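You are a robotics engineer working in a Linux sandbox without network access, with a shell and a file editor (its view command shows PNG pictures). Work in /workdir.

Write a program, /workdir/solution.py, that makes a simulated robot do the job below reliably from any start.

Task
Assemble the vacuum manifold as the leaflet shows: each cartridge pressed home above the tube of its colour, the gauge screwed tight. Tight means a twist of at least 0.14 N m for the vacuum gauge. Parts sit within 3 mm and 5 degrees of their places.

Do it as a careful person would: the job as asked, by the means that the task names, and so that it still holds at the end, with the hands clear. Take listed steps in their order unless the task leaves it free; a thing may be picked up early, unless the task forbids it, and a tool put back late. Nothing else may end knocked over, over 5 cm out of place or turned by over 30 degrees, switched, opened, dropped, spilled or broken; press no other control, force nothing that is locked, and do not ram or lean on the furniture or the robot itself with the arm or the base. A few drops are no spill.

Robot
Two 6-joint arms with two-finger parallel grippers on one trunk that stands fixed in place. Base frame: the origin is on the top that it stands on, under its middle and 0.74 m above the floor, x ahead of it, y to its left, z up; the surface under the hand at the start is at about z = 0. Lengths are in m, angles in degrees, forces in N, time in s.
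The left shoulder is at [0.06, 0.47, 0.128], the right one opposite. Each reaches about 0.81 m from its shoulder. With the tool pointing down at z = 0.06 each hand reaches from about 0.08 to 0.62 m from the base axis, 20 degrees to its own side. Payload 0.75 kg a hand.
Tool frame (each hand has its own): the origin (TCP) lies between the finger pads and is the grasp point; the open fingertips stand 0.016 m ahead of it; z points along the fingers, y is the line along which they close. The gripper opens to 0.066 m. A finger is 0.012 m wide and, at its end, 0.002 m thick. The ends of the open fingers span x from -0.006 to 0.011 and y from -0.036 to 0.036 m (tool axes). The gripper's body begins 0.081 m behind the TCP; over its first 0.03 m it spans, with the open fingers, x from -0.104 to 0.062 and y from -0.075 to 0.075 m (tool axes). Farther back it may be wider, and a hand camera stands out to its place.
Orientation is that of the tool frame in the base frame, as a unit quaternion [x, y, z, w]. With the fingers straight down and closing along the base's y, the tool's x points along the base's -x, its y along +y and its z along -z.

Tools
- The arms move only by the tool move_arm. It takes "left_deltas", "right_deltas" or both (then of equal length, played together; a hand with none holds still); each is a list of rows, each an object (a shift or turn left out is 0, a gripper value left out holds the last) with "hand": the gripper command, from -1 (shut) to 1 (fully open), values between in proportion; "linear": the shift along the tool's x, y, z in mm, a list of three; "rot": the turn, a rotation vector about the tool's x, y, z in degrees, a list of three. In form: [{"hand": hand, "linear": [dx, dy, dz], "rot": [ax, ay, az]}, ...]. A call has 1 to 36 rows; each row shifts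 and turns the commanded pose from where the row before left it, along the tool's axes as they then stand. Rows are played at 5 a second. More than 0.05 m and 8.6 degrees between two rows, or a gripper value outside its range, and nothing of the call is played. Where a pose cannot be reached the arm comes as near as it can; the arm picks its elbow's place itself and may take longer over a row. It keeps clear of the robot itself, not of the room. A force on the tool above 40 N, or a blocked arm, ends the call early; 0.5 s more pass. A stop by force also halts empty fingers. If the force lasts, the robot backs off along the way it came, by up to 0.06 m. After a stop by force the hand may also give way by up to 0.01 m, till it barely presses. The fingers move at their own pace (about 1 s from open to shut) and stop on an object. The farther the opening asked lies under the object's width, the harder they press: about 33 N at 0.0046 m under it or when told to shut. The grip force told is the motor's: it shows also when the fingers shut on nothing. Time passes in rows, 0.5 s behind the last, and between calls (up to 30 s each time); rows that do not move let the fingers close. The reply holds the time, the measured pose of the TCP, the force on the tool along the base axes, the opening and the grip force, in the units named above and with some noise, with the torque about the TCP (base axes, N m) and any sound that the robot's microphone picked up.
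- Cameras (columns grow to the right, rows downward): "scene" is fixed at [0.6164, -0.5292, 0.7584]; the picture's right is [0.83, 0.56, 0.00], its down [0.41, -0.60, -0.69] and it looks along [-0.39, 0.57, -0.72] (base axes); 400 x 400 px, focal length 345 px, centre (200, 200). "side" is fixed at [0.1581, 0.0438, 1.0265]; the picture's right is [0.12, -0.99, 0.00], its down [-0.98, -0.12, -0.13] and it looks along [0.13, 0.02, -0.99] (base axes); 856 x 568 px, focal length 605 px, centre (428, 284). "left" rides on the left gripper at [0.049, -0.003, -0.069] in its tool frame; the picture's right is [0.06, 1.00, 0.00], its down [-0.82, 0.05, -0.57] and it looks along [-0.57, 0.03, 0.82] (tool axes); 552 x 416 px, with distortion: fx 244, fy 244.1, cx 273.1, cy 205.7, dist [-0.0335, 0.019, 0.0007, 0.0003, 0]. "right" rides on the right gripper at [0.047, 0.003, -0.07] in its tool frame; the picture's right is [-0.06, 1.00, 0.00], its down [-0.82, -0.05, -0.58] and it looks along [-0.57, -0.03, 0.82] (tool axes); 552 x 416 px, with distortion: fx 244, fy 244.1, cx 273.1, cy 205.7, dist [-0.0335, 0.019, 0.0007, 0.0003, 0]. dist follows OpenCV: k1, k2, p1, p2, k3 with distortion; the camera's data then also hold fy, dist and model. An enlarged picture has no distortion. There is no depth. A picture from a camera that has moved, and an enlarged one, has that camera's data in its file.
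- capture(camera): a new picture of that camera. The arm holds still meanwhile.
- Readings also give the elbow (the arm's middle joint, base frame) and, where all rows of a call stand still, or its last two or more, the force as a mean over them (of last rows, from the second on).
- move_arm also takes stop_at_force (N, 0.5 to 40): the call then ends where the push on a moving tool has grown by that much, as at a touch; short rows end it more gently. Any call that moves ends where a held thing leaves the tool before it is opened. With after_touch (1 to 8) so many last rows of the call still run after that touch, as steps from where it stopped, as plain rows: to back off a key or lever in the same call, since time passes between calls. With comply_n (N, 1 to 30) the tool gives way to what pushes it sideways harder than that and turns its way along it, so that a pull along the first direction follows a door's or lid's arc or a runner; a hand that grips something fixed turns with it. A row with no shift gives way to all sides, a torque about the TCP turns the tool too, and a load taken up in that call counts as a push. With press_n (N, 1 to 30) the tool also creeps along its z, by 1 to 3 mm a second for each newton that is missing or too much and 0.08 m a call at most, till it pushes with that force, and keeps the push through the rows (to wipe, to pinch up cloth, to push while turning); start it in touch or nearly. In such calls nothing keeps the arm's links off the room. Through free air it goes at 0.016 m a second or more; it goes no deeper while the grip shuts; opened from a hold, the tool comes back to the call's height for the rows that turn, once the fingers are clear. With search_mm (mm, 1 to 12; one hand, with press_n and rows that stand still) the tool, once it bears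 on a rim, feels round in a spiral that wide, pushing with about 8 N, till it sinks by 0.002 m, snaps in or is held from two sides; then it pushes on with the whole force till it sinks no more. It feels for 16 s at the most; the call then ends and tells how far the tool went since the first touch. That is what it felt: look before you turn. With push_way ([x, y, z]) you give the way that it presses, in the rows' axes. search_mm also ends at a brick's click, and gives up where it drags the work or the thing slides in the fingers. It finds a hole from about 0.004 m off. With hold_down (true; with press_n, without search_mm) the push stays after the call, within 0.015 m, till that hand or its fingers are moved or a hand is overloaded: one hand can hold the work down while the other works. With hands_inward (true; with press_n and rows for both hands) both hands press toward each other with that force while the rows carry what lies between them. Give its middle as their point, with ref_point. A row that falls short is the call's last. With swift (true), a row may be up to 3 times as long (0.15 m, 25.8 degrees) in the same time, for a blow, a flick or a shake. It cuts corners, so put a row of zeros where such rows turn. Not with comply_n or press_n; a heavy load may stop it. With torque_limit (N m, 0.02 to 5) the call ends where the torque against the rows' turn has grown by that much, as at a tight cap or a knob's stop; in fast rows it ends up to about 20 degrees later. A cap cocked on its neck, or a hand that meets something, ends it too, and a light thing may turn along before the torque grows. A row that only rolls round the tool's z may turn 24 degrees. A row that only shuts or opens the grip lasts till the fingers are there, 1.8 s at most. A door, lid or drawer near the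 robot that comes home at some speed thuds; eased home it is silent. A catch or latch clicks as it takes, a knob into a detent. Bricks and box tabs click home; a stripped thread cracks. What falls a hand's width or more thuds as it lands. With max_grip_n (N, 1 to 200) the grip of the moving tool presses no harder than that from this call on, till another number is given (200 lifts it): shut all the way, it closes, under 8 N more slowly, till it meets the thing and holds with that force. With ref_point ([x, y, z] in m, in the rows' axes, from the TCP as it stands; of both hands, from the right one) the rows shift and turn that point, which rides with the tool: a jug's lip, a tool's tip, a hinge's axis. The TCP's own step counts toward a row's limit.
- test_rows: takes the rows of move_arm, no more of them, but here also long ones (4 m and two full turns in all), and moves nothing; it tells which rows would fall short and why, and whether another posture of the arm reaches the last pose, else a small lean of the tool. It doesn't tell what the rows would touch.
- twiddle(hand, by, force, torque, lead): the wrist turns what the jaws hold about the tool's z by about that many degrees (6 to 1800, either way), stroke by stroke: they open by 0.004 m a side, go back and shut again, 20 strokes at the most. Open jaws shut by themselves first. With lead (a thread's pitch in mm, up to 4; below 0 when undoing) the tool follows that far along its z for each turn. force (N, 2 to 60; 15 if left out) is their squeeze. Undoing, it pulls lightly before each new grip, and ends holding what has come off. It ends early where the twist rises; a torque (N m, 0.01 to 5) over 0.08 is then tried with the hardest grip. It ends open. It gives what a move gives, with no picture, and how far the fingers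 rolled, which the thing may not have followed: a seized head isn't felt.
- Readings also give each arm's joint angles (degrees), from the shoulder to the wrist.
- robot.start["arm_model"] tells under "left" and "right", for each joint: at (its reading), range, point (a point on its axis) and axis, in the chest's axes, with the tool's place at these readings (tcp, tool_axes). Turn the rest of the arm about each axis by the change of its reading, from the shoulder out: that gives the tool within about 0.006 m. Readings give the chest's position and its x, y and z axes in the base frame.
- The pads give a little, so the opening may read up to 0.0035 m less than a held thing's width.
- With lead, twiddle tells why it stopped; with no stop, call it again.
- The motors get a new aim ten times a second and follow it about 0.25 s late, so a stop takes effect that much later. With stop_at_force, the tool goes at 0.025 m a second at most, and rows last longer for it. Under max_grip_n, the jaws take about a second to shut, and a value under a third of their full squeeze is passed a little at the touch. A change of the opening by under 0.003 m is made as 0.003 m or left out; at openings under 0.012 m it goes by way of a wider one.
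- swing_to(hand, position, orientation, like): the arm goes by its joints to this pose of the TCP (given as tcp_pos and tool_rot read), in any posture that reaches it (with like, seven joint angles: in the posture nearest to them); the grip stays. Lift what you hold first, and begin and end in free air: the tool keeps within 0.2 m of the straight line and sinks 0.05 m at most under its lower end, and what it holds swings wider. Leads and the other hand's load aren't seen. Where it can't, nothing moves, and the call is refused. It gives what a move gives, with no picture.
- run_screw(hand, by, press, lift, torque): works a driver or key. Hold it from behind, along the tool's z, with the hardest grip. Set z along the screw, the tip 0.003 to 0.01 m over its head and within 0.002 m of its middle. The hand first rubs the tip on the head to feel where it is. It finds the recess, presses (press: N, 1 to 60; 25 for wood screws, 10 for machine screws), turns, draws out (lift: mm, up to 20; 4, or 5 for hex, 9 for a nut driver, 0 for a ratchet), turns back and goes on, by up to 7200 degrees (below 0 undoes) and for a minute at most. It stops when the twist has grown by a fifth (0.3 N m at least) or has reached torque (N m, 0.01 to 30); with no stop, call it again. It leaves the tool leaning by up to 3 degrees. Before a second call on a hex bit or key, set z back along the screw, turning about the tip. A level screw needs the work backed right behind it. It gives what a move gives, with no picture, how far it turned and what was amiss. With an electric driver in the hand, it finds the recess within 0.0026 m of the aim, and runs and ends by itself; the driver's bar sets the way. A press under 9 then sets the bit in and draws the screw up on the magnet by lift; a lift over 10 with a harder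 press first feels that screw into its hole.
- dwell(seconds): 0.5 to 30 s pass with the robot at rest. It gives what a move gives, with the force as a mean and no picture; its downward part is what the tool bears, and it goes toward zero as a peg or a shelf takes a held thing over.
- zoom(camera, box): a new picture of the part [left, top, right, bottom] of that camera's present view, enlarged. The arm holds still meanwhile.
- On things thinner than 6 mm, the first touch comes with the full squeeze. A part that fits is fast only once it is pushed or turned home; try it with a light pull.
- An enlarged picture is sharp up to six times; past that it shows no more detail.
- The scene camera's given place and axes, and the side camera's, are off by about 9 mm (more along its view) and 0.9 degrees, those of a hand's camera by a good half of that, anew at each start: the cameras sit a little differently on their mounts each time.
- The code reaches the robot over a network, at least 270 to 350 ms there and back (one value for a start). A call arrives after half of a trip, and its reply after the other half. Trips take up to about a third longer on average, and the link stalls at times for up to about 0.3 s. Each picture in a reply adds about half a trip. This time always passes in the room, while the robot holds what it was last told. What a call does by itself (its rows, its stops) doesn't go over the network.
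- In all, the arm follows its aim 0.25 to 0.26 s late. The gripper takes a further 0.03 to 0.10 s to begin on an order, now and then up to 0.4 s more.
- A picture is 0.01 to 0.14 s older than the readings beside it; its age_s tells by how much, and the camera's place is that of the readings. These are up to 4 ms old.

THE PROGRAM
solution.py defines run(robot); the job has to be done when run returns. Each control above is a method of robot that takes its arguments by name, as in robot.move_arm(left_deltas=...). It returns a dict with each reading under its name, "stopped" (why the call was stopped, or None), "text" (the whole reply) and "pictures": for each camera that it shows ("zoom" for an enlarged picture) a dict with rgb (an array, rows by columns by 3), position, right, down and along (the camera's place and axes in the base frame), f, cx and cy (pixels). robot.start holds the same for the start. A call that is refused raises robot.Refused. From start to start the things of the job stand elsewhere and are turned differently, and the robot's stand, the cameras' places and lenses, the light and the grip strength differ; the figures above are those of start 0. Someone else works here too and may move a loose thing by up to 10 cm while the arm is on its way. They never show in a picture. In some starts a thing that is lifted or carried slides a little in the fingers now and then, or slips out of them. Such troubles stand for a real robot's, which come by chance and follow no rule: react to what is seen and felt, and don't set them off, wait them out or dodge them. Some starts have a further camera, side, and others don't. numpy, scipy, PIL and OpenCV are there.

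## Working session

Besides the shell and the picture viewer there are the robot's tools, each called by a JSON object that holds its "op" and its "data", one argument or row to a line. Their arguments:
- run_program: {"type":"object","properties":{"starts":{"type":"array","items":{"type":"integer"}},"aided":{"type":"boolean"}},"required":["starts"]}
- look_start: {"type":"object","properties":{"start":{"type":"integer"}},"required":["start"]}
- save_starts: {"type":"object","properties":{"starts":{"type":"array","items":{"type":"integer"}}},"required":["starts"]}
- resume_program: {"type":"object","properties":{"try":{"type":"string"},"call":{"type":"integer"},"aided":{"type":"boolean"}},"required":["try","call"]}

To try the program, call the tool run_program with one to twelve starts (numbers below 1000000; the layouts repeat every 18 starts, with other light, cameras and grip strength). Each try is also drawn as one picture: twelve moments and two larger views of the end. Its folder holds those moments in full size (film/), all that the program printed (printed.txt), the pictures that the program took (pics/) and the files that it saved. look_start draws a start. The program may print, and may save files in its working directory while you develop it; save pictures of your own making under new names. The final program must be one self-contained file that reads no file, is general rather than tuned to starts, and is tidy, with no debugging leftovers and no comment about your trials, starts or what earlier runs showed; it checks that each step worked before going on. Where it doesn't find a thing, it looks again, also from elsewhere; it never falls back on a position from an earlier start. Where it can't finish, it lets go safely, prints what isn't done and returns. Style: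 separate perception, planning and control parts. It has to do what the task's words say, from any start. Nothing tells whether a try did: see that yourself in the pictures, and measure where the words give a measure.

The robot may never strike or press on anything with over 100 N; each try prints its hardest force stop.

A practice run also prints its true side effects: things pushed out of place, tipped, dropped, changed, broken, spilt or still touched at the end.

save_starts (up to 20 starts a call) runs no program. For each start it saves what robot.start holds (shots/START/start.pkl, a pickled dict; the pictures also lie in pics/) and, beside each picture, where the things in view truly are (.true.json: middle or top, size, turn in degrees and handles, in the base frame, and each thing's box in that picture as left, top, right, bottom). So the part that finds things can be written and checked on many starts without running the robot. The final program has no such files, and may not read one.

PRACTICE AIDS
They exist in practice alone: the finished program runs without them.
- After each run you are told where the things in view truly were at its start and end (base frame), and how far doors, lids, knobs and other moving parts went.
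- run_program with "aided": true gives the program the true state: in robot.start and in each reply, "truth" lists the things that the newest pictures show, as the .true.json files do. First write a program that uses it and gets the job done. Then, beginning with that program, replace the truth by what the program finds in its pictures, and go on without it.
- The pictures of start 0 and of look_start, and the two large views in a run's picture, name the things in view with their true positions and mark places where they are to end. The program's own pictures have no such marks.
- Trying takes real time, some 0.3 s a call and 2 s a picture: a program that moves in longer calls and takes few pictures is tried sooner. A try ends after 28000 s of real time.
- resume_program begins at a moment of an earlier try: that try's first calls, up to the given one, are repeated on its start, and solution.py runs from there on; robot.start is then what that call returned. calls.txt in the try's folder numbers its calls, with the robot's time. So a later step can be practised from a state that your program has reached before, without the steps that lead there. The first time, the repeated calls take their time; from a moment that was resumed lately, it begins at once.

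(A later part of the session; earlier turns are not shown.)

```bash
cd /workdir; cat src/d_world.py src/k_job.py
```

```text
# =============================================================================
# Perception, part 2: one estimate of the arms' errors and of all things' places
#
# Whatever is seen hangs on a chain of links from the table, and so does each camera. The
# links' unknowns are fitted to all sightings at once, so every picture also calibrates its arm.
# =============================================================================

def spread_of(shift, angle):
    """Six spreads from a shift in mm and an angle in degrees, each one number or three."""
    return np.r_[np.broadcast_to(shift, 3) * MM, np.broadcast_to(angle, 3) * DEG]


class Unknown:
    """Numbers that are fitted to the pictures, each expected near zero within its spread."""

    def __init__(self, spread):
        self.spread = np.asarray(spread, float)
        self.value = np.zeros(len(self.spread))


class Placement(Unknown):
    """A pose in a parent's frame that may be off along the parent's axes and about a pivot."""

    def __init__(self, T, spread, pivot=None):
        super().__init__(spread)
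        self.T, self.pivot = T, T[:3, 3] if pivot is None else pivot

    def local(self):
        R = rotation(self.value[3:])
        return pose(self.pivot + self.value[:3] + R @ (self.T[:3, 3] - self.pivot), R @ self.T[:3, :3])

    def extend(self, parent, slopes):
        slopes[self] = slope = np.zeros((6, 6))
        slope[:3, :3] = slope[3:, 3:] = parent[:3, :3]
        slope[:3, 3:] = crossing(apply(parent, self.pivot + self.value[:3])) @ parent[:3, :3]
        return parent @ self.local()


class Posture:
    """A hand's arm at one reading of its joints."""

    def __init__(self, hand, reading):
        self.hand, self.reading, self.terms = hand, reading, hand.error_terms(reading)

    def joints(self):
        return self.reading + self.terms @ self.hand.errors.value

    def extend(self, parent, slopes):
        T, axes, points = self.hand.kinematics.chain(self.joints())
        slopes[self.hand.errors] = np.hstack([np.cross(points, axes), axes]).T @ self.terms
        return T


def follow(chain):
    """The pose at a chain's end, and how each unknown moves it (as a twist about the origin)."""
    T, slopes = np.eye(4), {}
    for link in chain:
        T = link.extend(T, slopes)
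    return T, slopes


def relate(viewer, target):
    """A target's pose in a viewer's frame, and how each unknown twists it in its own frame."""
    (A, viewer_slopes), (B, slopes) = viewer, target
    into = np.kron(np.eye(2), B[:3, :3].T)
    into[:3, 3:] = -B[:3, :3].T @ crossing(B[:3, 3])
    return inverse(A) @ B, {unknown: into @ (slopes.get(unknown, 0) - viewer_slopes.get(unknown, 0))
                            for unknown in {**slopes, **viewer_slopes}}


class Hand:
    """What is known of one arm and its hand: the joints' errors, the camera's mount, the present state.
    What the joints' errors leave unexplained is a wobble that holds only near the present posture."""

    def __init__(self, name, start):
        self.name = name
        self.kinematics = Kinematics(start["arm_model"][name], np.array(start["chest position"]))
        self.errors = Unknown(np.array([1.5, 0.8, 0.8, 3, 2, 2.2, 0.06, 0.06, 0.6, 0.4]) * DEG)
        self.mount = Placement(inverse(tool_pose(start, name)) @ camera_pose(start["pictures"][name]),
                               spread_of((4, 4, 6), 0.35))
        self.lens = View(start["pictures"][name])
        for hull in finger_hulls(FULL_GAP, 2 * MM):
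            self.lens.cover(apply(inverse(self.mount.T), hull))
        self.table_rgb = None
        self.gap = start[name + "_finger_gap"]
        self.posture = Posture(self, self.kinematics.solve(tool_pose(start, name)))
        self.wobbles, self.wobbled_at = (), None

    def read(self, T):
        """Takes in a reading of the tool's pose. An arm that waits creeps a little."""
        distance, angle = apart(self.kinematics.forward(self.posture.reading), T)
        if distance > 0.2 * MM or angle > 0.12 * DEG:
            reading = self.kinematics.solve(T)
            if reading is None:
                raise Trouble(f"the {self.name} arm is overstretched")
            self.posture = Posture(self, reading)

    def error_terms(self, reading):
        """How the errors turn the joints: an offset for each, and some give under the arm's weight."""
        return np.hstack([np.eye(6), np.diag(self.kinematics.gravity(reading))[:, 1:5]])

    def reading_for(self, joints):
        return joints - self.error_terms(joints) @ self.errors.value

    def add_wobble(self):
        if self.wobbled_at is not self.posture:
            self.wobbles += (Placement(np.eye(4), spread_of(0.3, 0.08) if self.wobbles else spread_of(0.7, 0.2)),)
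            self.wobbled_at = self.posture

    def wobble(self):
        return follow(self.wobbles)[0]

    def chain(self):
        return self.posture, *self.wobbles

    def joints(self):
        return self.posture.joints()

    def pose(self):
        return self.kinematics.forward(self.joints()) @ self.wobble()

    def spheres(self, q):
        T, _, joints = self.kinematics.chain(q)
        return np.vstack([arm_spheres(joints), placed_spheres(T, hand_spheres(round(self.gap, 3)))])


def tool_pose(reply, name):
    return pose(reply[name + "_tcp_pos"], Rotation.from_quat(reply[name + "_tool_rot"]).as_matrix())


def camera_pose(picture):
    axes = np.column_stack([picture["right"], picture["down"], picture["along"]])
    return pose(picture["position"], Rotation.from_matrix(axes).as_matrix())


class Thing:
    """A thing of the job. Its parent is the table (None), another thing or a hand. Its twins are
    turned poses that differ from its own only in where one part, its mark, is."""

    def __init__(self, name, shape, rests=(np.eye(4),), grasps=(), is_round=False, exactness=1.0, twins=(), mark=None):
        self.name, self.shape, self.rests, self.grasps = name, shape, rests, grasps
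        self.is_round, self.exactness, self.twins, self.mark = is_round, exactness, twins, mark
        self.middle = (shape.corners().min(0) + shape.corners().max(0)) / 2
        self.parent = self.placement = self.width = self.last_pose = None
        self.failed_grips = []

    def known(self):
        return self.placement is not None and (not isinstance(self.parent, Thing) or self.parent.known())

    def chain(self):
        return (*(self.parent.chain() if self.parent else ()), self.placement)

    def pose(self):
        return (self.parent.pose() if self.parent else np.eye(4)) @ self.placement.local()

    def solids(self):
        return self.shape.placed(self.pose())

    def slope(self):
        """How much higher the highest corner of the foot is than its middle."""
        return 0 if self.is_round else np.abs(self.pose()[2, :2]) @ self.shape.halves.max(0)[:2]

    def rides_on(self, other):
        return self is other or isinstance(self.parent, Thing) and self.parent.rides_on(other)

    def put(self, parent, local, spread, pivot=None):
        self.parent = parent
        self.placement = Placement(local, spread, apply(local, self.middle) if pivot is None else pivot)

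    def lose(self):
        self.last_pose, self.parent, self.placement = self.pose(), None, None

    def loosen(self, spread):
        """Allows for the thing having shifted since it was last seen."""
        self.put(self.parent, self.placement.local(), spread, PAD if isinstance(self.parent, Hand) else None)

    def family(self):
        """The things that this one rests on, from the table up, and itself."""
        return [*(self.parent.family() if isinstance(self.parent, Thing) else ()), self]


class Sighting:
    """A fit between two chains. No fit is trusted beyond what the shapes' sizes are good for."""

    def __init__(self, camera, target, fit, exactness=1.0):
        self.camera, self.target, self.fit = camera, target, fit
        inexact = np.diag(spread_of(0.15, 0.1) ** 2) + np.outer(fit.ranging, fit.ranging) * (0.12 * MM) ** 2
        soften = np.linalg.inv(np.eye(6) + fit.information @ inexact / exactness ** 2)
        self.information = soften @ fit.information
        self.middle = np.linalg.solve(self.information + np.diag(spread_of(50, 50) ** -2), soften @ fit.pull)

    def miss(self, T):
        return twist_of(inverse(self.fit.T) @ T) - self.middle


class World:
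    """The things, the hands and the fit over all sightings. The newest sightings are weighed anew
    at every step; older ones are folded into fixed normal equations."""

    RECENT = 50

    def __init__(self, hands, things):
        self.hands, self.things = hands, things
        self.sightings, self.columns, self.factor = [], {}, None
        self.normal, self.pull = np.zeros((0, 0)), np.zeros(0)

    def solids(self, *left_out):
        """The table and all on it, but for these things, what rides on them and what is held."""
        return joined([TABLE_TOP, POLE] + [
            thing.solids() for thing in self.things
            if thing.known() and thing.parent not in self.hands and not any(map(thing.rides_on, left_out))])

    def other(self, hand):
        return self.hands[hand is self.hands[0]]

    def held_by(self, hand):
        return next((thing for thing in self.things if thing.parent is hand and thing.known()), None)

    def expect(self, camera, target):
        """The pose of one chain's end as seen from another's, and its covariance."""
        T, slopes = relate(follow(camera), follow(target))
        covariance = np.diag(spread_of(0.05, 0.02) ** 2)
        fitted = np.zeros((6, len(self.pull)))
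        for unknown, slope in slopes.items():
            slope = slope * unknown.spread
            if unknown in self.columns:
                fitted[:, self.columns[unknown]] = slope
            else:
                covariance += slope @ slope.T
        return T, covariance + (fitted @ cho_solve(self.factor, fitted.T, check_finite=False) if self.factor else 0)

    def surprise(self, sighting):
        """How many spreads a sighting lies from what was expected."""
        T, covariance = self.expect(sighting.camera, sighting.target)
        miss, information = sighting.miss(T), sighting.information
        return np.sqrt(abs(miss @ np.linalg.solve(np.eye(6) + information @ covariance, information @ miss)))

    def add(self, sighting):
        for unknown in {**follow(sighting.camera)[1], **follow(sighting.target)[1]}:
            if unknown not in self.columns:
                size, count = len(self.pull), len(unknown.value)
                self.columns[unknown] = np.arange(size, size + count)
                self.normal, self.pull = np.pad(self.normal, (0, count)), np.pad(self.pull, (0, count))
                self.normal[size:, size:] = np.eye(count)
        self.sightings.append(sighting)
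        if len(self.sightings) > self.RECENT:
            self.enter([self.sightings.pop(0)], self.normal, self.pull)
        for attempt in range(5):
            if self.improve(trusted=sighting if attempt == 0 else None) < 1 * DEG:
                break

    def enter(self, sightings, normal, pull, trusted=None):
        """Adds sightings to normal equations, in units of the spreads; those that disagree lose weight."""
        ends = functools.cache(follow)
        for sighting in sightings:
            T, slopes = relate(ends(sighting.camera), ends(sighting.target))
            slope = np.hstack([slope * unknown.spread for unknown, slope in slopes.items()])
            columns = np.concatenate([self.columns[unknown] for unknown in slopes])
            miss = sighting.miss(T)
            weight = 1 if sighting is trusted else 1 / (1 + miss @ sighting.information @ miss / 16)
            weighted = weight * slope.T @ sighting.information
            normal[np.ix_(columns, columns)] += weighted @ slope
            pull[columns] += weighted @ (sum(slope @ unknown.value for unknown, slope in slopes.items()) - miss)

    def improve(self, trusted):
        """One Gauss-Newton step. Gives the largest change."""
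        normal, pull = self.normal.copy(), self.pull.copy()
        self.enter(self.sightings, normal, pull, trusted)
        self.factor = cho_factor(normal, overwrite_a=True, check_finite=False)
        values, largest = cho_solve(self.factor, pull, check_finite=False), 0
        for unknown, columns in self.columns.items():
            value = values[columns] * unknown.spread
            unknown.value, largest = value, max(largest, np.abs(value - unknown.value).max())
        return largest


# =============================================================================
# The job, in the leaflet's order: rack, tubes, lid, gauge, cartridges
# =============================================================================

COLOUR_NAMES = {RED: "red", YELLOW: "yellow", BLUE: "blue"}


def lying(radius, middle, slope=0.0):
    """A round thing on its side: its axis rises by the slope and is `radius` high at `middle` (mm)."""
    return pose((0, 0, radius * MM), rotation(EY * (90 - slope) * DEG)) @ pose((0, 0, -middle * MM))


def rolled(height, roll):
    return pose((0, 0, height * MM), rotation(EX * roll * DEG))


def at(x, y, z):
    return pose(np.array([x, y, z]) * MM)


# The ways in which a thing can come to rest on the table, the usual one first.
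RACK_RESTS = [np.eye(4), rolled(21.5, 90), rolled(21.5, -90), at(0, 0, 72.1) @ turn(EY * -162.1 * DEG)]
LID_RESTS = [np.eye(4), rolled(31.6, 180), rolled(31, 147), rolled(31, -147), rolled(29, 90), rolled(29, -90)]
GAUGE_RESTS = [lying(3.8, 0, 40), lying(21, 28), lying(0, 38, -90)]


class Job:
    ATTEMPTS = 10

    def __init__(self, robot):
        self.tank, self.stand = Thing("tank", TANK), Thing("stand", STAND)
        self.rack = Thing("rack", RACK, RACK_RESTS, RACK_GRASPS, twins=RACK_TWINS, mark=HANDLE)
        self.lid = Thing("lid", LID, LID_RESTS, LID_GRASPS)
        self.leaflet = Thing("leaflet", LEAFLET, exactness=0.1)
        self.gauge = Thing("gauge", GAUGE, GAUGE_RESTS, GAUGE_GRASPS, is_round=True)
        self.tubes = {colour: Thing(name + " tube", tube_shape(colour), [lying(8, 50)], TUBE_GRASPS, is_round=True)
                      for colour, name in COLOUR_NAMES.items()}
        self.cartridges = {colour: Thing(name + " cartridge", cartridge_shape(colour), [lying(9, 36, 2.6)],
                                         CARTRIDGE_GRASPS, is_round=True) for colour, name in COLOUR_NAMES.items()}
        self.sites = {
            self.rack: Site(self.tank, at(0, 0, 14.3), depth=92 * MM, fall=6 * MM),
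            **{self.tubes[c]: Site(self.rack, at(x, 0, 5), depth=41 * MM, fall=24 * MM) for c, x in PLACES.items()},
            self.lid: Site(self.tank, at(0, 0, 100), depth=6 * MM),
            self.gauge: Site(self.lid, at(SOCKET_X, 0, 26), depth=6 * MM),
            **{self.cartridges[c]: Site(self.lid, at(x, 0, 21.5), depth=9.6 * MM, snaps=True)
               for c, x in PLACES.items()}}
        self.screwed_in = Site(self.lid, at(SOCKET_X, 0, 22))
        self.stand_sites, self.done = {}, []
        self.world = World([Hand(name, robot.start) for name in ("left", "right")], [
            self.lid, self.stand, self.rack, self.tank, *self.cartridges.values(), self.gauge, *self.tubes.values(),
            self.leaflet])
        self.body = Body(robot, self.world)
        self.scout = Scout(Eyes(robot, self.world), self.body)

    def survey(self):
        shots = self.scout.survey([self.lid, self.stand, self.rack, self.tank],
                                  [self.leaflet, *self.cartridges.values()])
        for thing in (self.stand, self.tank, self.rack, self.lid):
            self.locate(thing)
        self.read_stand(shots)

    def read_stand(self, shots):
        """Puts the gauge and the tubes on the stand, the tubes in the order that the pictures support best."""
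        slots = [Site(self.stand, at(x, y, 4), depth=28 * MM, fall=10 * MM) for x, y in STAND_SLOTS]
        bands = [tube_shape(RED)[1:2].placed(slot.pose()) for slot in slots]
        seen = [[self.scout.eyes.hues(shot, band, self.world.solids()) for shot in shots] for band in bands]
        order = max(itertools.permutations(PLACES),
                    key=lambda order: sum(hues[colour] for colour, row in zip(order, seen) for hues in row))
        self.stand_sites = {self.tubes[colour]: slot for colour, slot in zip(order, slots)}
        self.stand_sites[self.gauge] = Site(self.stand, at(75, 0, 21), depth=11 * MM)
        for thing, site in self.stand_sites.items():
            thing.put(self.stand, site.local, spread_of(1.2, 1.5))

    def locate(self, thing):
        """Searches for whatever is lost of a thing and of what it rests on."""
        for member in thing.family():
            if member.placement is None:
                sites = [sites[member] for sites in (self.stand_sites, self.sites) if member in sites]
                self.scout.find(member, sites)

    def relays(self, thing):
        if thing in self.stand_sites and self.stand.known():
            yield self.stand_sites[thing]
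        yield from free_sites(self.world, thing, self.scout.rng)

    def put_aside(self, thing):
        for site in itertools.islice(self.relays(thing), 300):
            placing = Placing(self.scout, thing, site)
            if placing.access and placing.access.cost < 2:
                return placing.run()
        raise Trouble(f"there is no place to put the {thing.name} down")

    def bring(self, thing):
        """Works on a thing until it is seen to sit in its place."""
        site, troubles = self.sites[thing], []
        while len(troubles) < self.ATTEMPTS:
            try:
                self.locate(site.parent)
                self.locate(thing)
                if site.holds(thing):
                    return
                self.transfer(thing, site)
                if not site.holds(thing):
                    troubles.append(f"the {thing.name} does not sit in its place")
            except Trouble as trouble:
                troubles.append(str(trouble))
        raise Trouble(troubles[-1])

    def transfer(self, thing, site):
        goal = site
        if not isinstance(thing.parent, Hand):
            plan = plan_transfer(self.world, thing, site, self.relays(thing), self.scout.rng)
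            if plan is None:
                self.scout.verify(thing)
                self.scout.verify(self.tank)
                raise Trouble(f"no hand can bring the {thing.name} to its place")
            _, access, goal = plan
            Handling(self.scout, access.hand, thing).take(access)
        try:
            if isinstance(goal, Meeting):
                Receiving(self.scout, thing, goal).run()
                goal = site
            Placing(self.scout, thing, goal).run()
        except Trouble:
            if isinstance(thing.parent, Hand) and self.tank.known():
                self.put_aside(thing)
            raise

    def screw_in_gauge(self):
        reason = "the gauge does not get tight"
        for _ in range(3):
            try:
                self.locate(self.gauge)
                if self.gauge.parent is not self.lid:
                    self.bring(self.gauge)
                stroke = plan_stroke(self.world, self.gauge)
                if stroke and Screwing(self.scout, self.gauge, stroke).run() and self.screwed_in.holds(self.gauge):
                    return
            except Trouble as trouble:
                reason = str(trouble)
        raise Trouble(reason)

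    def assemble(self):
        self.survey()
        for thing in self.sites:
            self.bring(thing)
            if thing is self.gauge:
                self.screw_in_gauge()
            self.done.append(thing)
        self.check_cartridges()

    def check_cartridges(self):
        """A last look, for a cartridge may have been disturbed while its neighbour went in."""
        self.scout.inspect(list(self.cartridges.values()))
        loose = [thing for thing in self.cartridges.values() if not self.sites[thing].holds(thing)]
        self.done = [thing for thing in self.done if thing not in loose]
        for thing in loose:
            self.bring(thing)
            self.done.append(thing)

    def withdraw(self):
        """Puts down whatever is held and takes both hands away."""
        for hand in self.world.hands * 3:
            with contextlib.suppress(Trouble):
                if self.world.held_by(hand):
                    self.put_aside(self.world.held_by(hand))
        for hand in self.world.hands * 2:
            with contextlib.suppress(Trouble):
                self.body.park(hand)


def run(robot):
    job = Job(robot)
    try:
        job.assemble()
        print("The manifold is assembled.")
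    except (Trouble, robot.Refused, np.linalg.LinAlgError) as reason:
        left = ", ".join(thing.name for thing in job.sites if thing not in job.done)
        print(f"Stopped: {reason}. Not done: {left or 'the last check'}.")
    finally:
        job.withdraw()
```

```bash
cd /workdir; cat dev/ld.py; cat dev/build.py; sed -n 1,60p runs/047_start94/printed.txt; ls runs/047_start94
```

```text
import pickle,glob,io,zlib,base64,sys,time
exec(''.join(open(f).read() for f in sorted(glob.glob('/workdir/src/*.py'))))
exec(open('/workdir/dev/harness.py').read().split('_run=run')[0])
def job_of(run,state):
    d=glob.glob('/workdir/runs/%s*'%run)[0]; L=pickle.load(open(d+'/log.pkl','rb'))
    class R: start=L['start']; Refused=Exception
    rec=Recorder(R); REC[:]=[rec]
    return load_state(base64.b85encode(zlib.compress(open(d+'/state_%s.pkl'%state,'rb').read())),rec),L
import glob,sys,zlib,base64
src=''.join(open(f).read() for f in sorted(glob.glob('/workdir/src/*.py')))
def part(m):
    if m.endswith('.pkl'): return 'STATE=%r\n'%base64.b85encode(zlib.compress(open(m,'rb').read()))
    if '=' in m: return m+'\n'
    return open('/workdir/dev/'+m+'.py').read()
open('/workdir/solution.py','w').write(src+''.join('\n\n'+part(m) for m in sys.argv[1:]))
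The manifold is assembled.
calls.txt
film
film.png
log.pkl
notes.txt
pics
printed.txt
solution.py
state_lid.pkl
state_rack.pkl
state_survey.pkl
v005.jpg
v008.jpg
v011.jpg
v014.jpg
v017.jpg
v023.jpg
v026.jpg
v029.jpg
v032.jpg
v035.jpg
v038.jpg
v041.jpg
v044.jpg
v049.jpg
v054.jpg
v058.jpg
v061.jpg
v066.jpg
v069.jpg
v072.jpg
v075.jpg
v078.jpg
v081.jpg
v083.jpg
v087.jpg
v094.jpg
v097.jpg
v100.jpg
v103.jpg
v106.jpg
v109.jpg
v112.jpg
v115.jpg
v118.jpg
v120.jpg
v124.jpg
v128.jpg
v131.jpg
v133.jpg
v139.jpg
v145.jpg
v146.jpg
v148.jpg
v151.jpg
v152.jpg
v153.jpg
v156.jpg
v157.jpg
v165.jpg
v166.jpg
v171.jpg
v173.jpg
v177.jpg
v185.jpg
v188.jpg
v191.jpg
v193.jpg
v197.jpg
v200.jpg
v201.jpg
v204.jpg
v206.jpg
v207.jpg
v210.jpg
v211.jpg
v215.jpg
v216.jpg
```

```bash
cd /workdir; cat dev/harness.py; cat dev/k6.py; head -c 2500 runs/047_start94/notes.txt; ls dev
```

```text
import pickle, time, traceback, io, zlib, base64
np.set_printoptions(precision=1,suppress=True,linewidth=190)
class Recorder:
    def __init__(self, robot):
        self._r=robot; self.start=robot.start; self.Refused=robot.Refused; self.log=[]; self.notes=[]; self.last=robot.start; self.truth={}
    def __getattr__(self, name):
        def f(**kw):
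            r=getattr(self._r,name)(**kw); self.last=r if 'time_s' in r else self.last
            c=dict(r); c['pictures']={k:dict(p,rgb=cv2.imencode('.png',p['rgb'])[1]) for k,p in (r.get('pictures') or {}).items()}
            self.log.append((name,kw,c)); self.truth.update({t['name']:t for t in r.get('truth') or []})
            if r.get('stopped'): say('   STOPPED:',str(r['stopped'])[:110])
            if r.get('heard'): say('   HEARD',r['heard'])
            return r
        return f
    def save(self):
        pickle.dump(dict(start=self.start,log=self.log,notes=self.notes),open('log.pkl','wb'))
        open('notes.txt','w').write('\n'.join(SAID)+'\n')
SAID=[]; REC=[]; QUIET=[True]
def say(*a):
    SAID.append('%3d '%(len(REC[0].log) if REC else 0)+' '.join(str(x) for x in a))
def mmdeg(T):
    t=twist_of(T); return '%s %s'%(t[:3]/MM,t[3:]/DEG)
def wrapm(cls,name,after=None,before=None):
    orig=getattr(cls,name)
    def f(self,*a,**k):
        b=before(self,*a,**k) if before else None
        r=orig(self,*a,**k)
        if after: after(self,r,b,*a,**k)
        return r
    setattr(cls,name,f)
def _trouble(self,*a): Exception.__init__(self,*a); say('TROUBLE',*a)
Trouble.__init__=_trouble
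wrapm(Arm,'follow',before=lambda s,*a,**k:s.hand.posture.reading,
      after=lambda s,ok,q0,path,*a,**k:s.robot.notes.append(('move',s.hand.name,q0,s.hand.reading_for(path[-1]),s.hand.posture.reading,s.lead.copy(),ok,s.strain.copy(),len(s.robot.log))))
def _slid(s,ok,b,T,*a,**k):
    n=s.hand.name; say('  slide %.0f: off'%(b/MM),(s.hand.pose()[:3,3]-T[:3,3])/MM,'%.1f°'%(apart(s.hand.pose(),T)[1]/DEG),'F',np.array(s.reply[n+'_contact_force']))
wrapm(Arm,'slide',before=lambda s,T,*a,**k:apart(s.hand.pose(),T)[0],after=_slid)
wrapm(Arm,'grip',after=lambda s,r,b,gap,**k:say('  grip %.0f -> %.1f'%(gap/MM,s.hand.gap/MM),s.reply[s.hand.name+'_grip_force']))
wrapm(Screwing,'turn',before=lambda s,*a,**k:s.hand.pose(),after=lambda s,r,b,angle,*a,**k:say('  turn %.0f: %.0f'%(angle/DEG,apart(b,s.hand.pose())[1]/DEG),'tq',s.arm.reply[s.hand.name+'_ft_torque'],tru('gauge'),tru('tank')))
_fit=fit_shape; LASTFIT=[None]
def fit_shape(*a,**k):
    LASTFIT[0]=_fit(*a,**k); return LASTFIT[0]
def _tracked(s,ok,b,shot,thing,*a):
    if QUIET[0] or b is None: return
    T=s.world.expect(shot.camera,thing.chain())[0]; f=LASTFIT[0]; R=shot.pose()[:3,:3]
    if ok: say('  %s see'%shot.hand.name[0],thing.name,'q%.2f n%d'%(f.quality,len(f.points)),'moved',R@(apply(T,thing.middle)-apply(b,thing.middle))/MM,R@b[:3,:3]@twist_of(inverse(b)@T)[3:]/DEG)
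    elif f: say('  %s MISS'%shot.hand.name[0],thing.name,'q%.2f n%d'%(f.quality,len(f.points)))
def _pretrack(s,shot,thing,*a):
    LASTFIT[0]=None
    return s.world.expect(shot.camera,thing.chain())[0] if thing.known() and thing not in shot.seen else None
wrapm(Eyes,'track',before=_pretrack,after=_tracked)
wrapm(Eyes,'discover',after=lambda s,ok,b,shot,thing,rests,*a:QUIET[0] or say('  discover',thing.name,ok,mmdeg(thing.pose()) if ok else ''))
wrapm(Eyes,'choose',before=lambda s,shot,thing,places,*a:thing.placement and thing.placement.local(),
      after=lambda s,ok,b,shot,thing,places,*a:say('  choose',thing.name,ok and [p[1] for p in places].index(thing.placement),'slid '+mmdeg(inverse(b)@thing.placement.local()) if ok and b is not None else '',tru(thing.name)))
PENDING=[]
def overlay():
    while PENDING:
        eyes,shot,n,poses,balls=PENDING.pop()
        im=cv2.resize(shot.view.rgb,None,fx=2,fy=2,interpolation=cv2.INTER_CUBIC); k=2
        m=cv2.resize(shot.view.clear,None,fx=2,fy=2,interpolation=cv2.INTER_NEAREST); im[cv2.Canny(m*255,50,100)>0]=(255,128,0)
        for th in eyes.world.things if not QUIET[0] else ():
            if th.known():
                T,_=eyes.world.expect(shot.camera,th.chain())
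                o=eyes.outliner(shot.view,th,th.pose())(T)
                if len(o):
                    P=apply(T,o.points); px=shot.view.project(P)[P[:,2]>0]
                    for p in px[shot.view.shows(px)]: cv2.circle(im,tuple((((p+.5)*k-.5)*16).astype(int).tolist()),18,(0,255,255) if th in shot.seen else (255,0,255),-1,cv2.LINE_AA,4)
        cv2.putText(im,'%d %s'%(n,shot.hand.name[0]),(5,30),0,1,(255,255,0),2); cv2.imwrite('v%03d.jpg'%n,im[:,:,::-1],[1,85])
        eyes.robot.notes.append(('shot',n,shot.hand.name,shot.pose(),{th.name:th.pose() for th in eyes.world.things if th.known()},[t.name for t in shot.seen],shot.hand.table_rgb,shot.hand.gap,shot.hand.mount.local(),np.zeros((0,4)),np.packbits(shot.view.clear)))
wrapm(Eyes,'shoot',before=lambda *a,**k:overlay(),after=lambda s,shot,b,*a,**k:PENDING.append((s,shot,len(s.robot.log),0,0)))
wrapm(Arm,'call',before=lambda *a,**k:overlay())
def tru(name):
    for n,t in REC[0].truth.items():
        if all(w in n for w in name.split()): return '%s z%s yaw%s tilt%s'%(t['centre'],t['foot_top_z'],t['yaw'],t['tilt'])
    return ''
def now(): return 't=%.0f'%REC[0].last.get('time_s',0)
def lean(a): return 'lean %.0f'%(np.arcsin(np.clip(a.grasp.T[2,0],-1,1))/DEG if a.grasp.T[2,2]<=0 else np.sign(a.grasp.T[2,0])*180-np.arcsin(a.grasp.T[2,0])/DEG)
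wrapm(Handling,'take',before=lambda s,a,**k:say('TAKE',s.hand.name,s.thing.name,now(),lean(a),'open %.0f cost %.1f'%(a.opening/MM,a.cost)))
wrapm(Placing,'run',before=lambda s:s.access and say('PUT',s.thing.name,'on',s.site.parent and s.site.parent.name,now(),'h %.0f open %.0f cost %.1f'%(s.access.height/MM,s.access.opening/MM,s.access.cost)),
      after=lambda s,r,b:say('PLACED',s.thing.name,off(s) if s.thing.known() else 'LOST',tru(s.thing.name)))
def off(s):
    T=inverse(s.site.pose())@s.thing.pose(); R=s.site.pose()[:3,:3]
    return '%s tilt %s'%(R@T[:3,3]/MM,(R@T[:3,2])[:2]/DEG)
wrapm(Placing,'observe',after=lambda s,r,b:s.site.parent and say('  foot',off(s),'doubt %.2f'%(s.doubt()/MM),tru(s.thing.name)))
wrapm(Placing,'is_in',after=lambda s,r,b:say('  IN' if r else '  NOT IN','%.1f + %.1f'%(s.height()/MM,s.thing.slope()/MM)))
wrapm(Placing,'watch',before=lambda s:say('  WATCH'))
wrapm(Screwing,'run',before=lambda s:say('SCREW',s.hand.name,now(),lean(s.access),'stroke %.0f'%(s.stroke.angle/DEG)),after=lambda s,r,b:say('SCREWED',r,mmdeg(s.thing.placement.local()),tru('gauge'),tru('tank')))
wrapm(Scout,'find',before=lambda s,t,*a:say('FIND',t.name,now()))
wrapm(Scout,'verify',before=lambda s,t,*a,**k:say('VERIFY',t.name,now()))
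def save_state(job,name):
    overlay()
    for h in job.world.hands: h.lens.rgb=h.lens.soft=h.lens.tones=None
    class P(pickle.Pickler):
        def persistent_id(self,o): return 'ROBOT' if o is REC[0] else o.__name__ if isinstance(o,type) and globals().get(o.__name__) is o else None
    for a in job.body.arms.values(): a.reply=None
    with open('state_%s.pkl'%name,'wb') as f: P(f).dump(job)
    say('STATE',name)
def _fitof(s,n):
    if n!='fit': raise AttributeError(n)
    import types; return types.SimpleNamespace(T=s.T,quality=s.quality)
Sighting.__getattr__=_fitof
def load_state(text,robot):
    class U(pickle.Unpickler):
        def persistent_load(self,n): return robot if n=='ROBOT' else globals()[n]
    job=U(io.BytesIO(zlib.decompress(base64.b85decode(text)))).load(); QUIET[0]=False
    global Hand
    for h in job.world.hands:
        if h.lens.clear is None: h.lens=Hand(h.name,dict(robot.start,arm_model=ARM)).lens if 0 else h.lens; h.lens.clear=np.ones(h.lens.size[::-1],np.uint8)
    H=Hand; Hand=lambda n,s:job.world.hands[n=='right']; fresh=Job(robot); Hand=H
    for a,b in zip(job.world.things,fresh.world.things):
        for k,v in vars(b).items():
            if k in ('shape','grasps','rests') or not hasattr(a,k): setattr(a,k,v)
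    for a,b in zip(job.sites.values(),fresh.sites.values()): vars(a).update({k:v for k,v in vars(b).items() if k!='parent'})
    for a,b in [(job,fresh),(job.body,fresh.body),(job.scout,fresh.scout),(job.scout.eyes,fresh.scout.eyes),*zip(job.body.arms.values(),fresh.body.arms.values())]:
        for k,v in vars(b).items():
            if not hasattr(a,k): setattr(a,k,v)
    for h,a in job.body.arms.items() if robot.start.get('time_s') else ():
        T=tool_pose(robot.start,h.name); h.gap=robot.start[h.name+'_finger_gap']
        if apart(h.kinematics.forward(h.posture.reading),T)[0]>5*MM: h.read(T); h.wobbles=(); a.rested_at=h.posture.reading; a.lead,a.strain,a.scatter=np.zeros((3,6))
    return job
_rows=Arm.rows
def _droprows(s,rows,**k):
    load=s.world.held_by(s.hand); D=globals().get('DROP',{})
    if load and load.name in D and len(rows)>14 and s.hand.pose()[2,3]<0.25:
        i=int(D.pop(load.name)*(len(rows)-8)); rows=[dict(r) for r in rows]; rows=rows[:i+3]+[{'hand':-1}]*5; rows[i]['hand']=grip_value(load.width+0.010); say('PROVOKED DROP',load.name)
    return _rows(s,rows,**k)
Arm.rows=_droprows
wrapm(Job,'survey',after=lambda s,*a,**k:(overlay(),QUIET.__setitem__(0,False),save_state(s,'survey')))
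wrapm(Job,'bring',after=lambda s,r,b,th:save_state(s,th.name.replace(' ','_')))
wrapm(Job,'screw_in_gauge',after=lambda s,r,b:save_state(s,'tight'))
wrapm(Receiving,'run',before=lambda s:say('RECEIVE',s.hand.name,now(),lean(s.meeting.taking),[ (q/DEG).round() for q in s.meeting.postures[::2]]),after=lambda s,r,b:say('RECEIVED',tru(s.thing.name)))
_run=run
def run(robot):
    rec=Recorder(robot); REC.append(rec)
    try:
        if 'experiment' in globals(): experiment(load_state(STATE,rec))
        elif 'STATE' in globals():
            job=load_state(STATE,rec)
            if 'prepare' in globals(): prepare(job)
            try:
                for th in list(job.sites)[len(job.done):]:
                    if th is not job.gauge or not job.screwed_in.holds(th):
                        job.bring(th)
                        if th is job.gauge: job.screw_in_gauge()
                    job.done.append(th)
            except Trouble as t: print(t)
            job.withdraw()
        else: _run(rec)
    except Exception: say(traceback.format_exc()); print(traceback.format_exc()[-400:])
    overlay(); say('END',now()); rec.save()
exec(open('/workdir/dev/ld.py').read())
import os
ORDER=['survey','rack','red_tube','yellow_tube','blue_tube','lid','tight','red_cartridge','yellow_cartridge']
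out={}
for d in sorted(glob.glob('/workdir/runs/04[34]_*')):
    run=os.path.basename(d); L=pickle.load(open(d+'/log.pkl','rb')); start=L['start']; del L
    for k,state in list(enumerate(ORDER))[int(sys.argv[2]):]:
        class R: Refused=Exception
        R.start=start; rec=Recorder(R); REC[:]=[rec]
        job=load_state(base64.b85encode(zlib.compress(open(d+'/state_%s.pkl'%state,'rb').read(),1)),rec)
        w=job.world; th=list(job.sites)[k]; site=job.sites[th]
        if not th.known(): continue
        t=time.time(); plan=plan_transfer(w,th,site,job.relays(th),job.scout.rng); t=time.time()-t
        if not plan: out[run,k]=None; continue
        cost,acc,goal=plan; hand=acc.hand
        T=shifted(acc.tool(th.pose()),EZ*(HOVER+lift_from(Site(th.parent,th.placement.local()))+3*MM)); q0=hand.kinematics.solve(T)
        th.put(hand,inverse(turn(EZ*acc.spin)@acc.grasp.T),IN_HAND,PAD); th.width=acc.grasp.width; hand.gap=th.width
        p=Placing(job.scout,th,goal); q1=hand.kinematics.solve(p.tool(p.stop.lift+6*MM))
        room=Room(w,hand,job.body.obstacles(hand),th.shape.placed(th.placement.local()))
        n=len(list(itertools.islice(room.routes(q0,q1,th.width),3)))
        out[run,k]=(th.name,hand.name,lean(acc),round(p.access.spin/DEG),goal is site,n,round(cost,2),round(t,1))
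        if n<3: print(run,out[run,k],flush=True)
pickle.dump(out,open(sys.argv[1],'wb'))
 35 STATE survey
 35 VERIFY rack t=65
 38   r MISS rack q0.02 n276
 38   r MISS rack q0.03 n270
 41   r MISS rack q0.02 n213
 41   r MISS rack q0.02 n213
 44   r MISS rack q0.02 n280
 44   r MISS rack q0.02 n279
 44 VERIFY tank t=101
 49   l see tank q0.71 n203 moved [-0.1 -1.7 -0.2] [-0.2 -0.  -0.1]
 49 TROUBLE no hand can bring the rack to its place
 49 FIND rack t=112
 54   r see leaflet q0.69 n91 moved [0.4 0.7 0.3] [ 0.1  0.1 -0. ]
 54   discover rack False 
 54   choose rack False  
 58   r see leaflet q0.73 n28 moved [3.1 0.1 0.5] [ 0.  -0.1 -0.2]
 58   discover rack False 
 58   choose rack False  
 61   r see leaflet q0.62 n68 moved [0.2 0.4 0.2] [ 0.1 -0.  -0. ]
 61   discover rack False 
 61   choose rack False  
 66   l see stand q0.95 n51 moved [0.9 0.1 0.1] [-0.  -0.1  0. ]
 66   l see tank q0.80 n96 moved [-0.2  0.3  0.2] [-0.  0.  0.]
 66   l see yellow cartridge q0.75 n78 moved [ 0.  -0.1 -0.1] [ 0. -0. -0.]
 66   l see blue cartridge q0.83 n47 moved [-0.2 -0.2 -0.1] [ 0.   0.  -0.1]
 66   l see leaflet q0.77 n178 moved [-0.1  0.   0.1] [-0.  0.  0.]
 66   discover rack False 
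 66   choose rack False  
 69   l see lid q0.90 n76 moved [ 0.4  0.1 -0.3] [ 0.  -0.1 -0. ]
 69   l see stand q0.94 n23 moved [ 0.4  0.2 -0.9] [0.1 0.  0.1]
 69   l see tank q0.81 n79 moved [-0.1 -0.2  0. ] [ 0. -0. -0.]
 69   l see yellow cartridge q0.77 n71 moved [ 0.  -0.  -0.1] [-0.   0.   0.1]
 69   l see blue cartridge q0.80 n49 moved [-0.2 -0.2 -0.4] [-0.   0.1 -0. ]
 69   l see leaflet q0.82 n154 moved [-0.1  0.1  0.3] [ 0. -0.  0.]
 69   discover rack False 
 69   choose rack False  
 72   l see stand q0.94 n88 moved [0.8 0.2 0.3] [-0.1 -0.   0.1]
 72   l see tank q0.75 n56 moved [0.  0.2 0. ] [-0.  0. -0.]
 72   l see yellow cartridge q0.82 n78 moved [-0.1  0.  -0.1] [-0.  0.  0.]
 72   l see blue cartridge q0.89 n56 moved [ 0.   0.1 -0.2] [0. 0. 0.]
 72   l see leaflet q0.85 n214 moved [-0.1 -0.   0.1] [0. 0. 0.]
 72   discover rack False 
 72   choose rack False  
 75   l see lid q0.75 n146 moved [-1.   0.4  0.1] [ 0.   0.1 -0. ]
 75   l see tank q0.78 n58 moved [-0.3 -0.3  0.1] [ 0.  0. -0.]
 75   l see yellow cartridge q0.71 n70 moved [ 0.2  0.4 -0.1] [0.  0.  0.1]
 75   l see leaflet q0.85 n24 moved [ 0.   0.1 -0. ] [-0.  0. -0.]
 75   discover rack True [266.9 397.6  -0. ] [ 0. -0. 35.]
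 75 VERIFY rack t=317
 78   l see rack q0.85 n239 moved [-0.9 -1.  -1.9] [-0.3  0.2 -0.1]
 78   choose rack 0 slid [ 0.  0. -0.] [ 0. -0.  0.] 
 78 TAKE left rack t=32build.py
calib0.pkl
calib1.pkl
calib_main.py
calib_main2.py
colours.pkl
common.py
dist.py
drops.py
ed.py
exp_c.py
exp_fr.py
exp_g.py
exp_g2.py
exp_g3.py
exp_stiff.py
f1.py
f2.py
f3.py
f4.py
faces.py
finger.pkl
fit0.py
harness.py
held.pkl
held.py
held2.py
held3.py
held4.py
j1.py
j2.py
j3.py
j4.py
j5.py
j6.py
k1.py
k10.py
k11.py
k12.py
k13.py
k2.py
k3.py
k4.py
k5.py
k6.py
k7.py
k8.py
k9.py
lay.py
layouts.py
ld.py
lint.py
m.py
main_a.py
main_survey.py
mc.py
mc2.py
mc3.py
mc4.py
mc_cart.pkl
mc_lid.pkl
mc_rack.pkl
moves.pkl
n.sh
oor.py
oor2.py
p1.py
p2.py
r1.py
r2.py
replay.py
s2.py
shots.py
sightings.pkl
st1.py
sum.py
t1.py
t10.py
t11.py
t12.py
t13.py
t14.py
t15.py
t16.py
t17.py
t18.py
t2.py
t3.py
t4.py
t5.py
t6.py
t7.py
t8.py
t9.py
tankviews.pkl
tumble.py
u1.py
u10.py
u11.py
u12.py
u13.py
u14.py
u2.py
u3.py
u4.py
u5.py
u6.py
u7.py
u8.py
u9.py
v1.py
v10.py
v11.py
v2.py
v3.py
v4.py
v5.py
v6.py
v7.py
v8.py
v9.py
w1.py
w2.py
x_self.py
```

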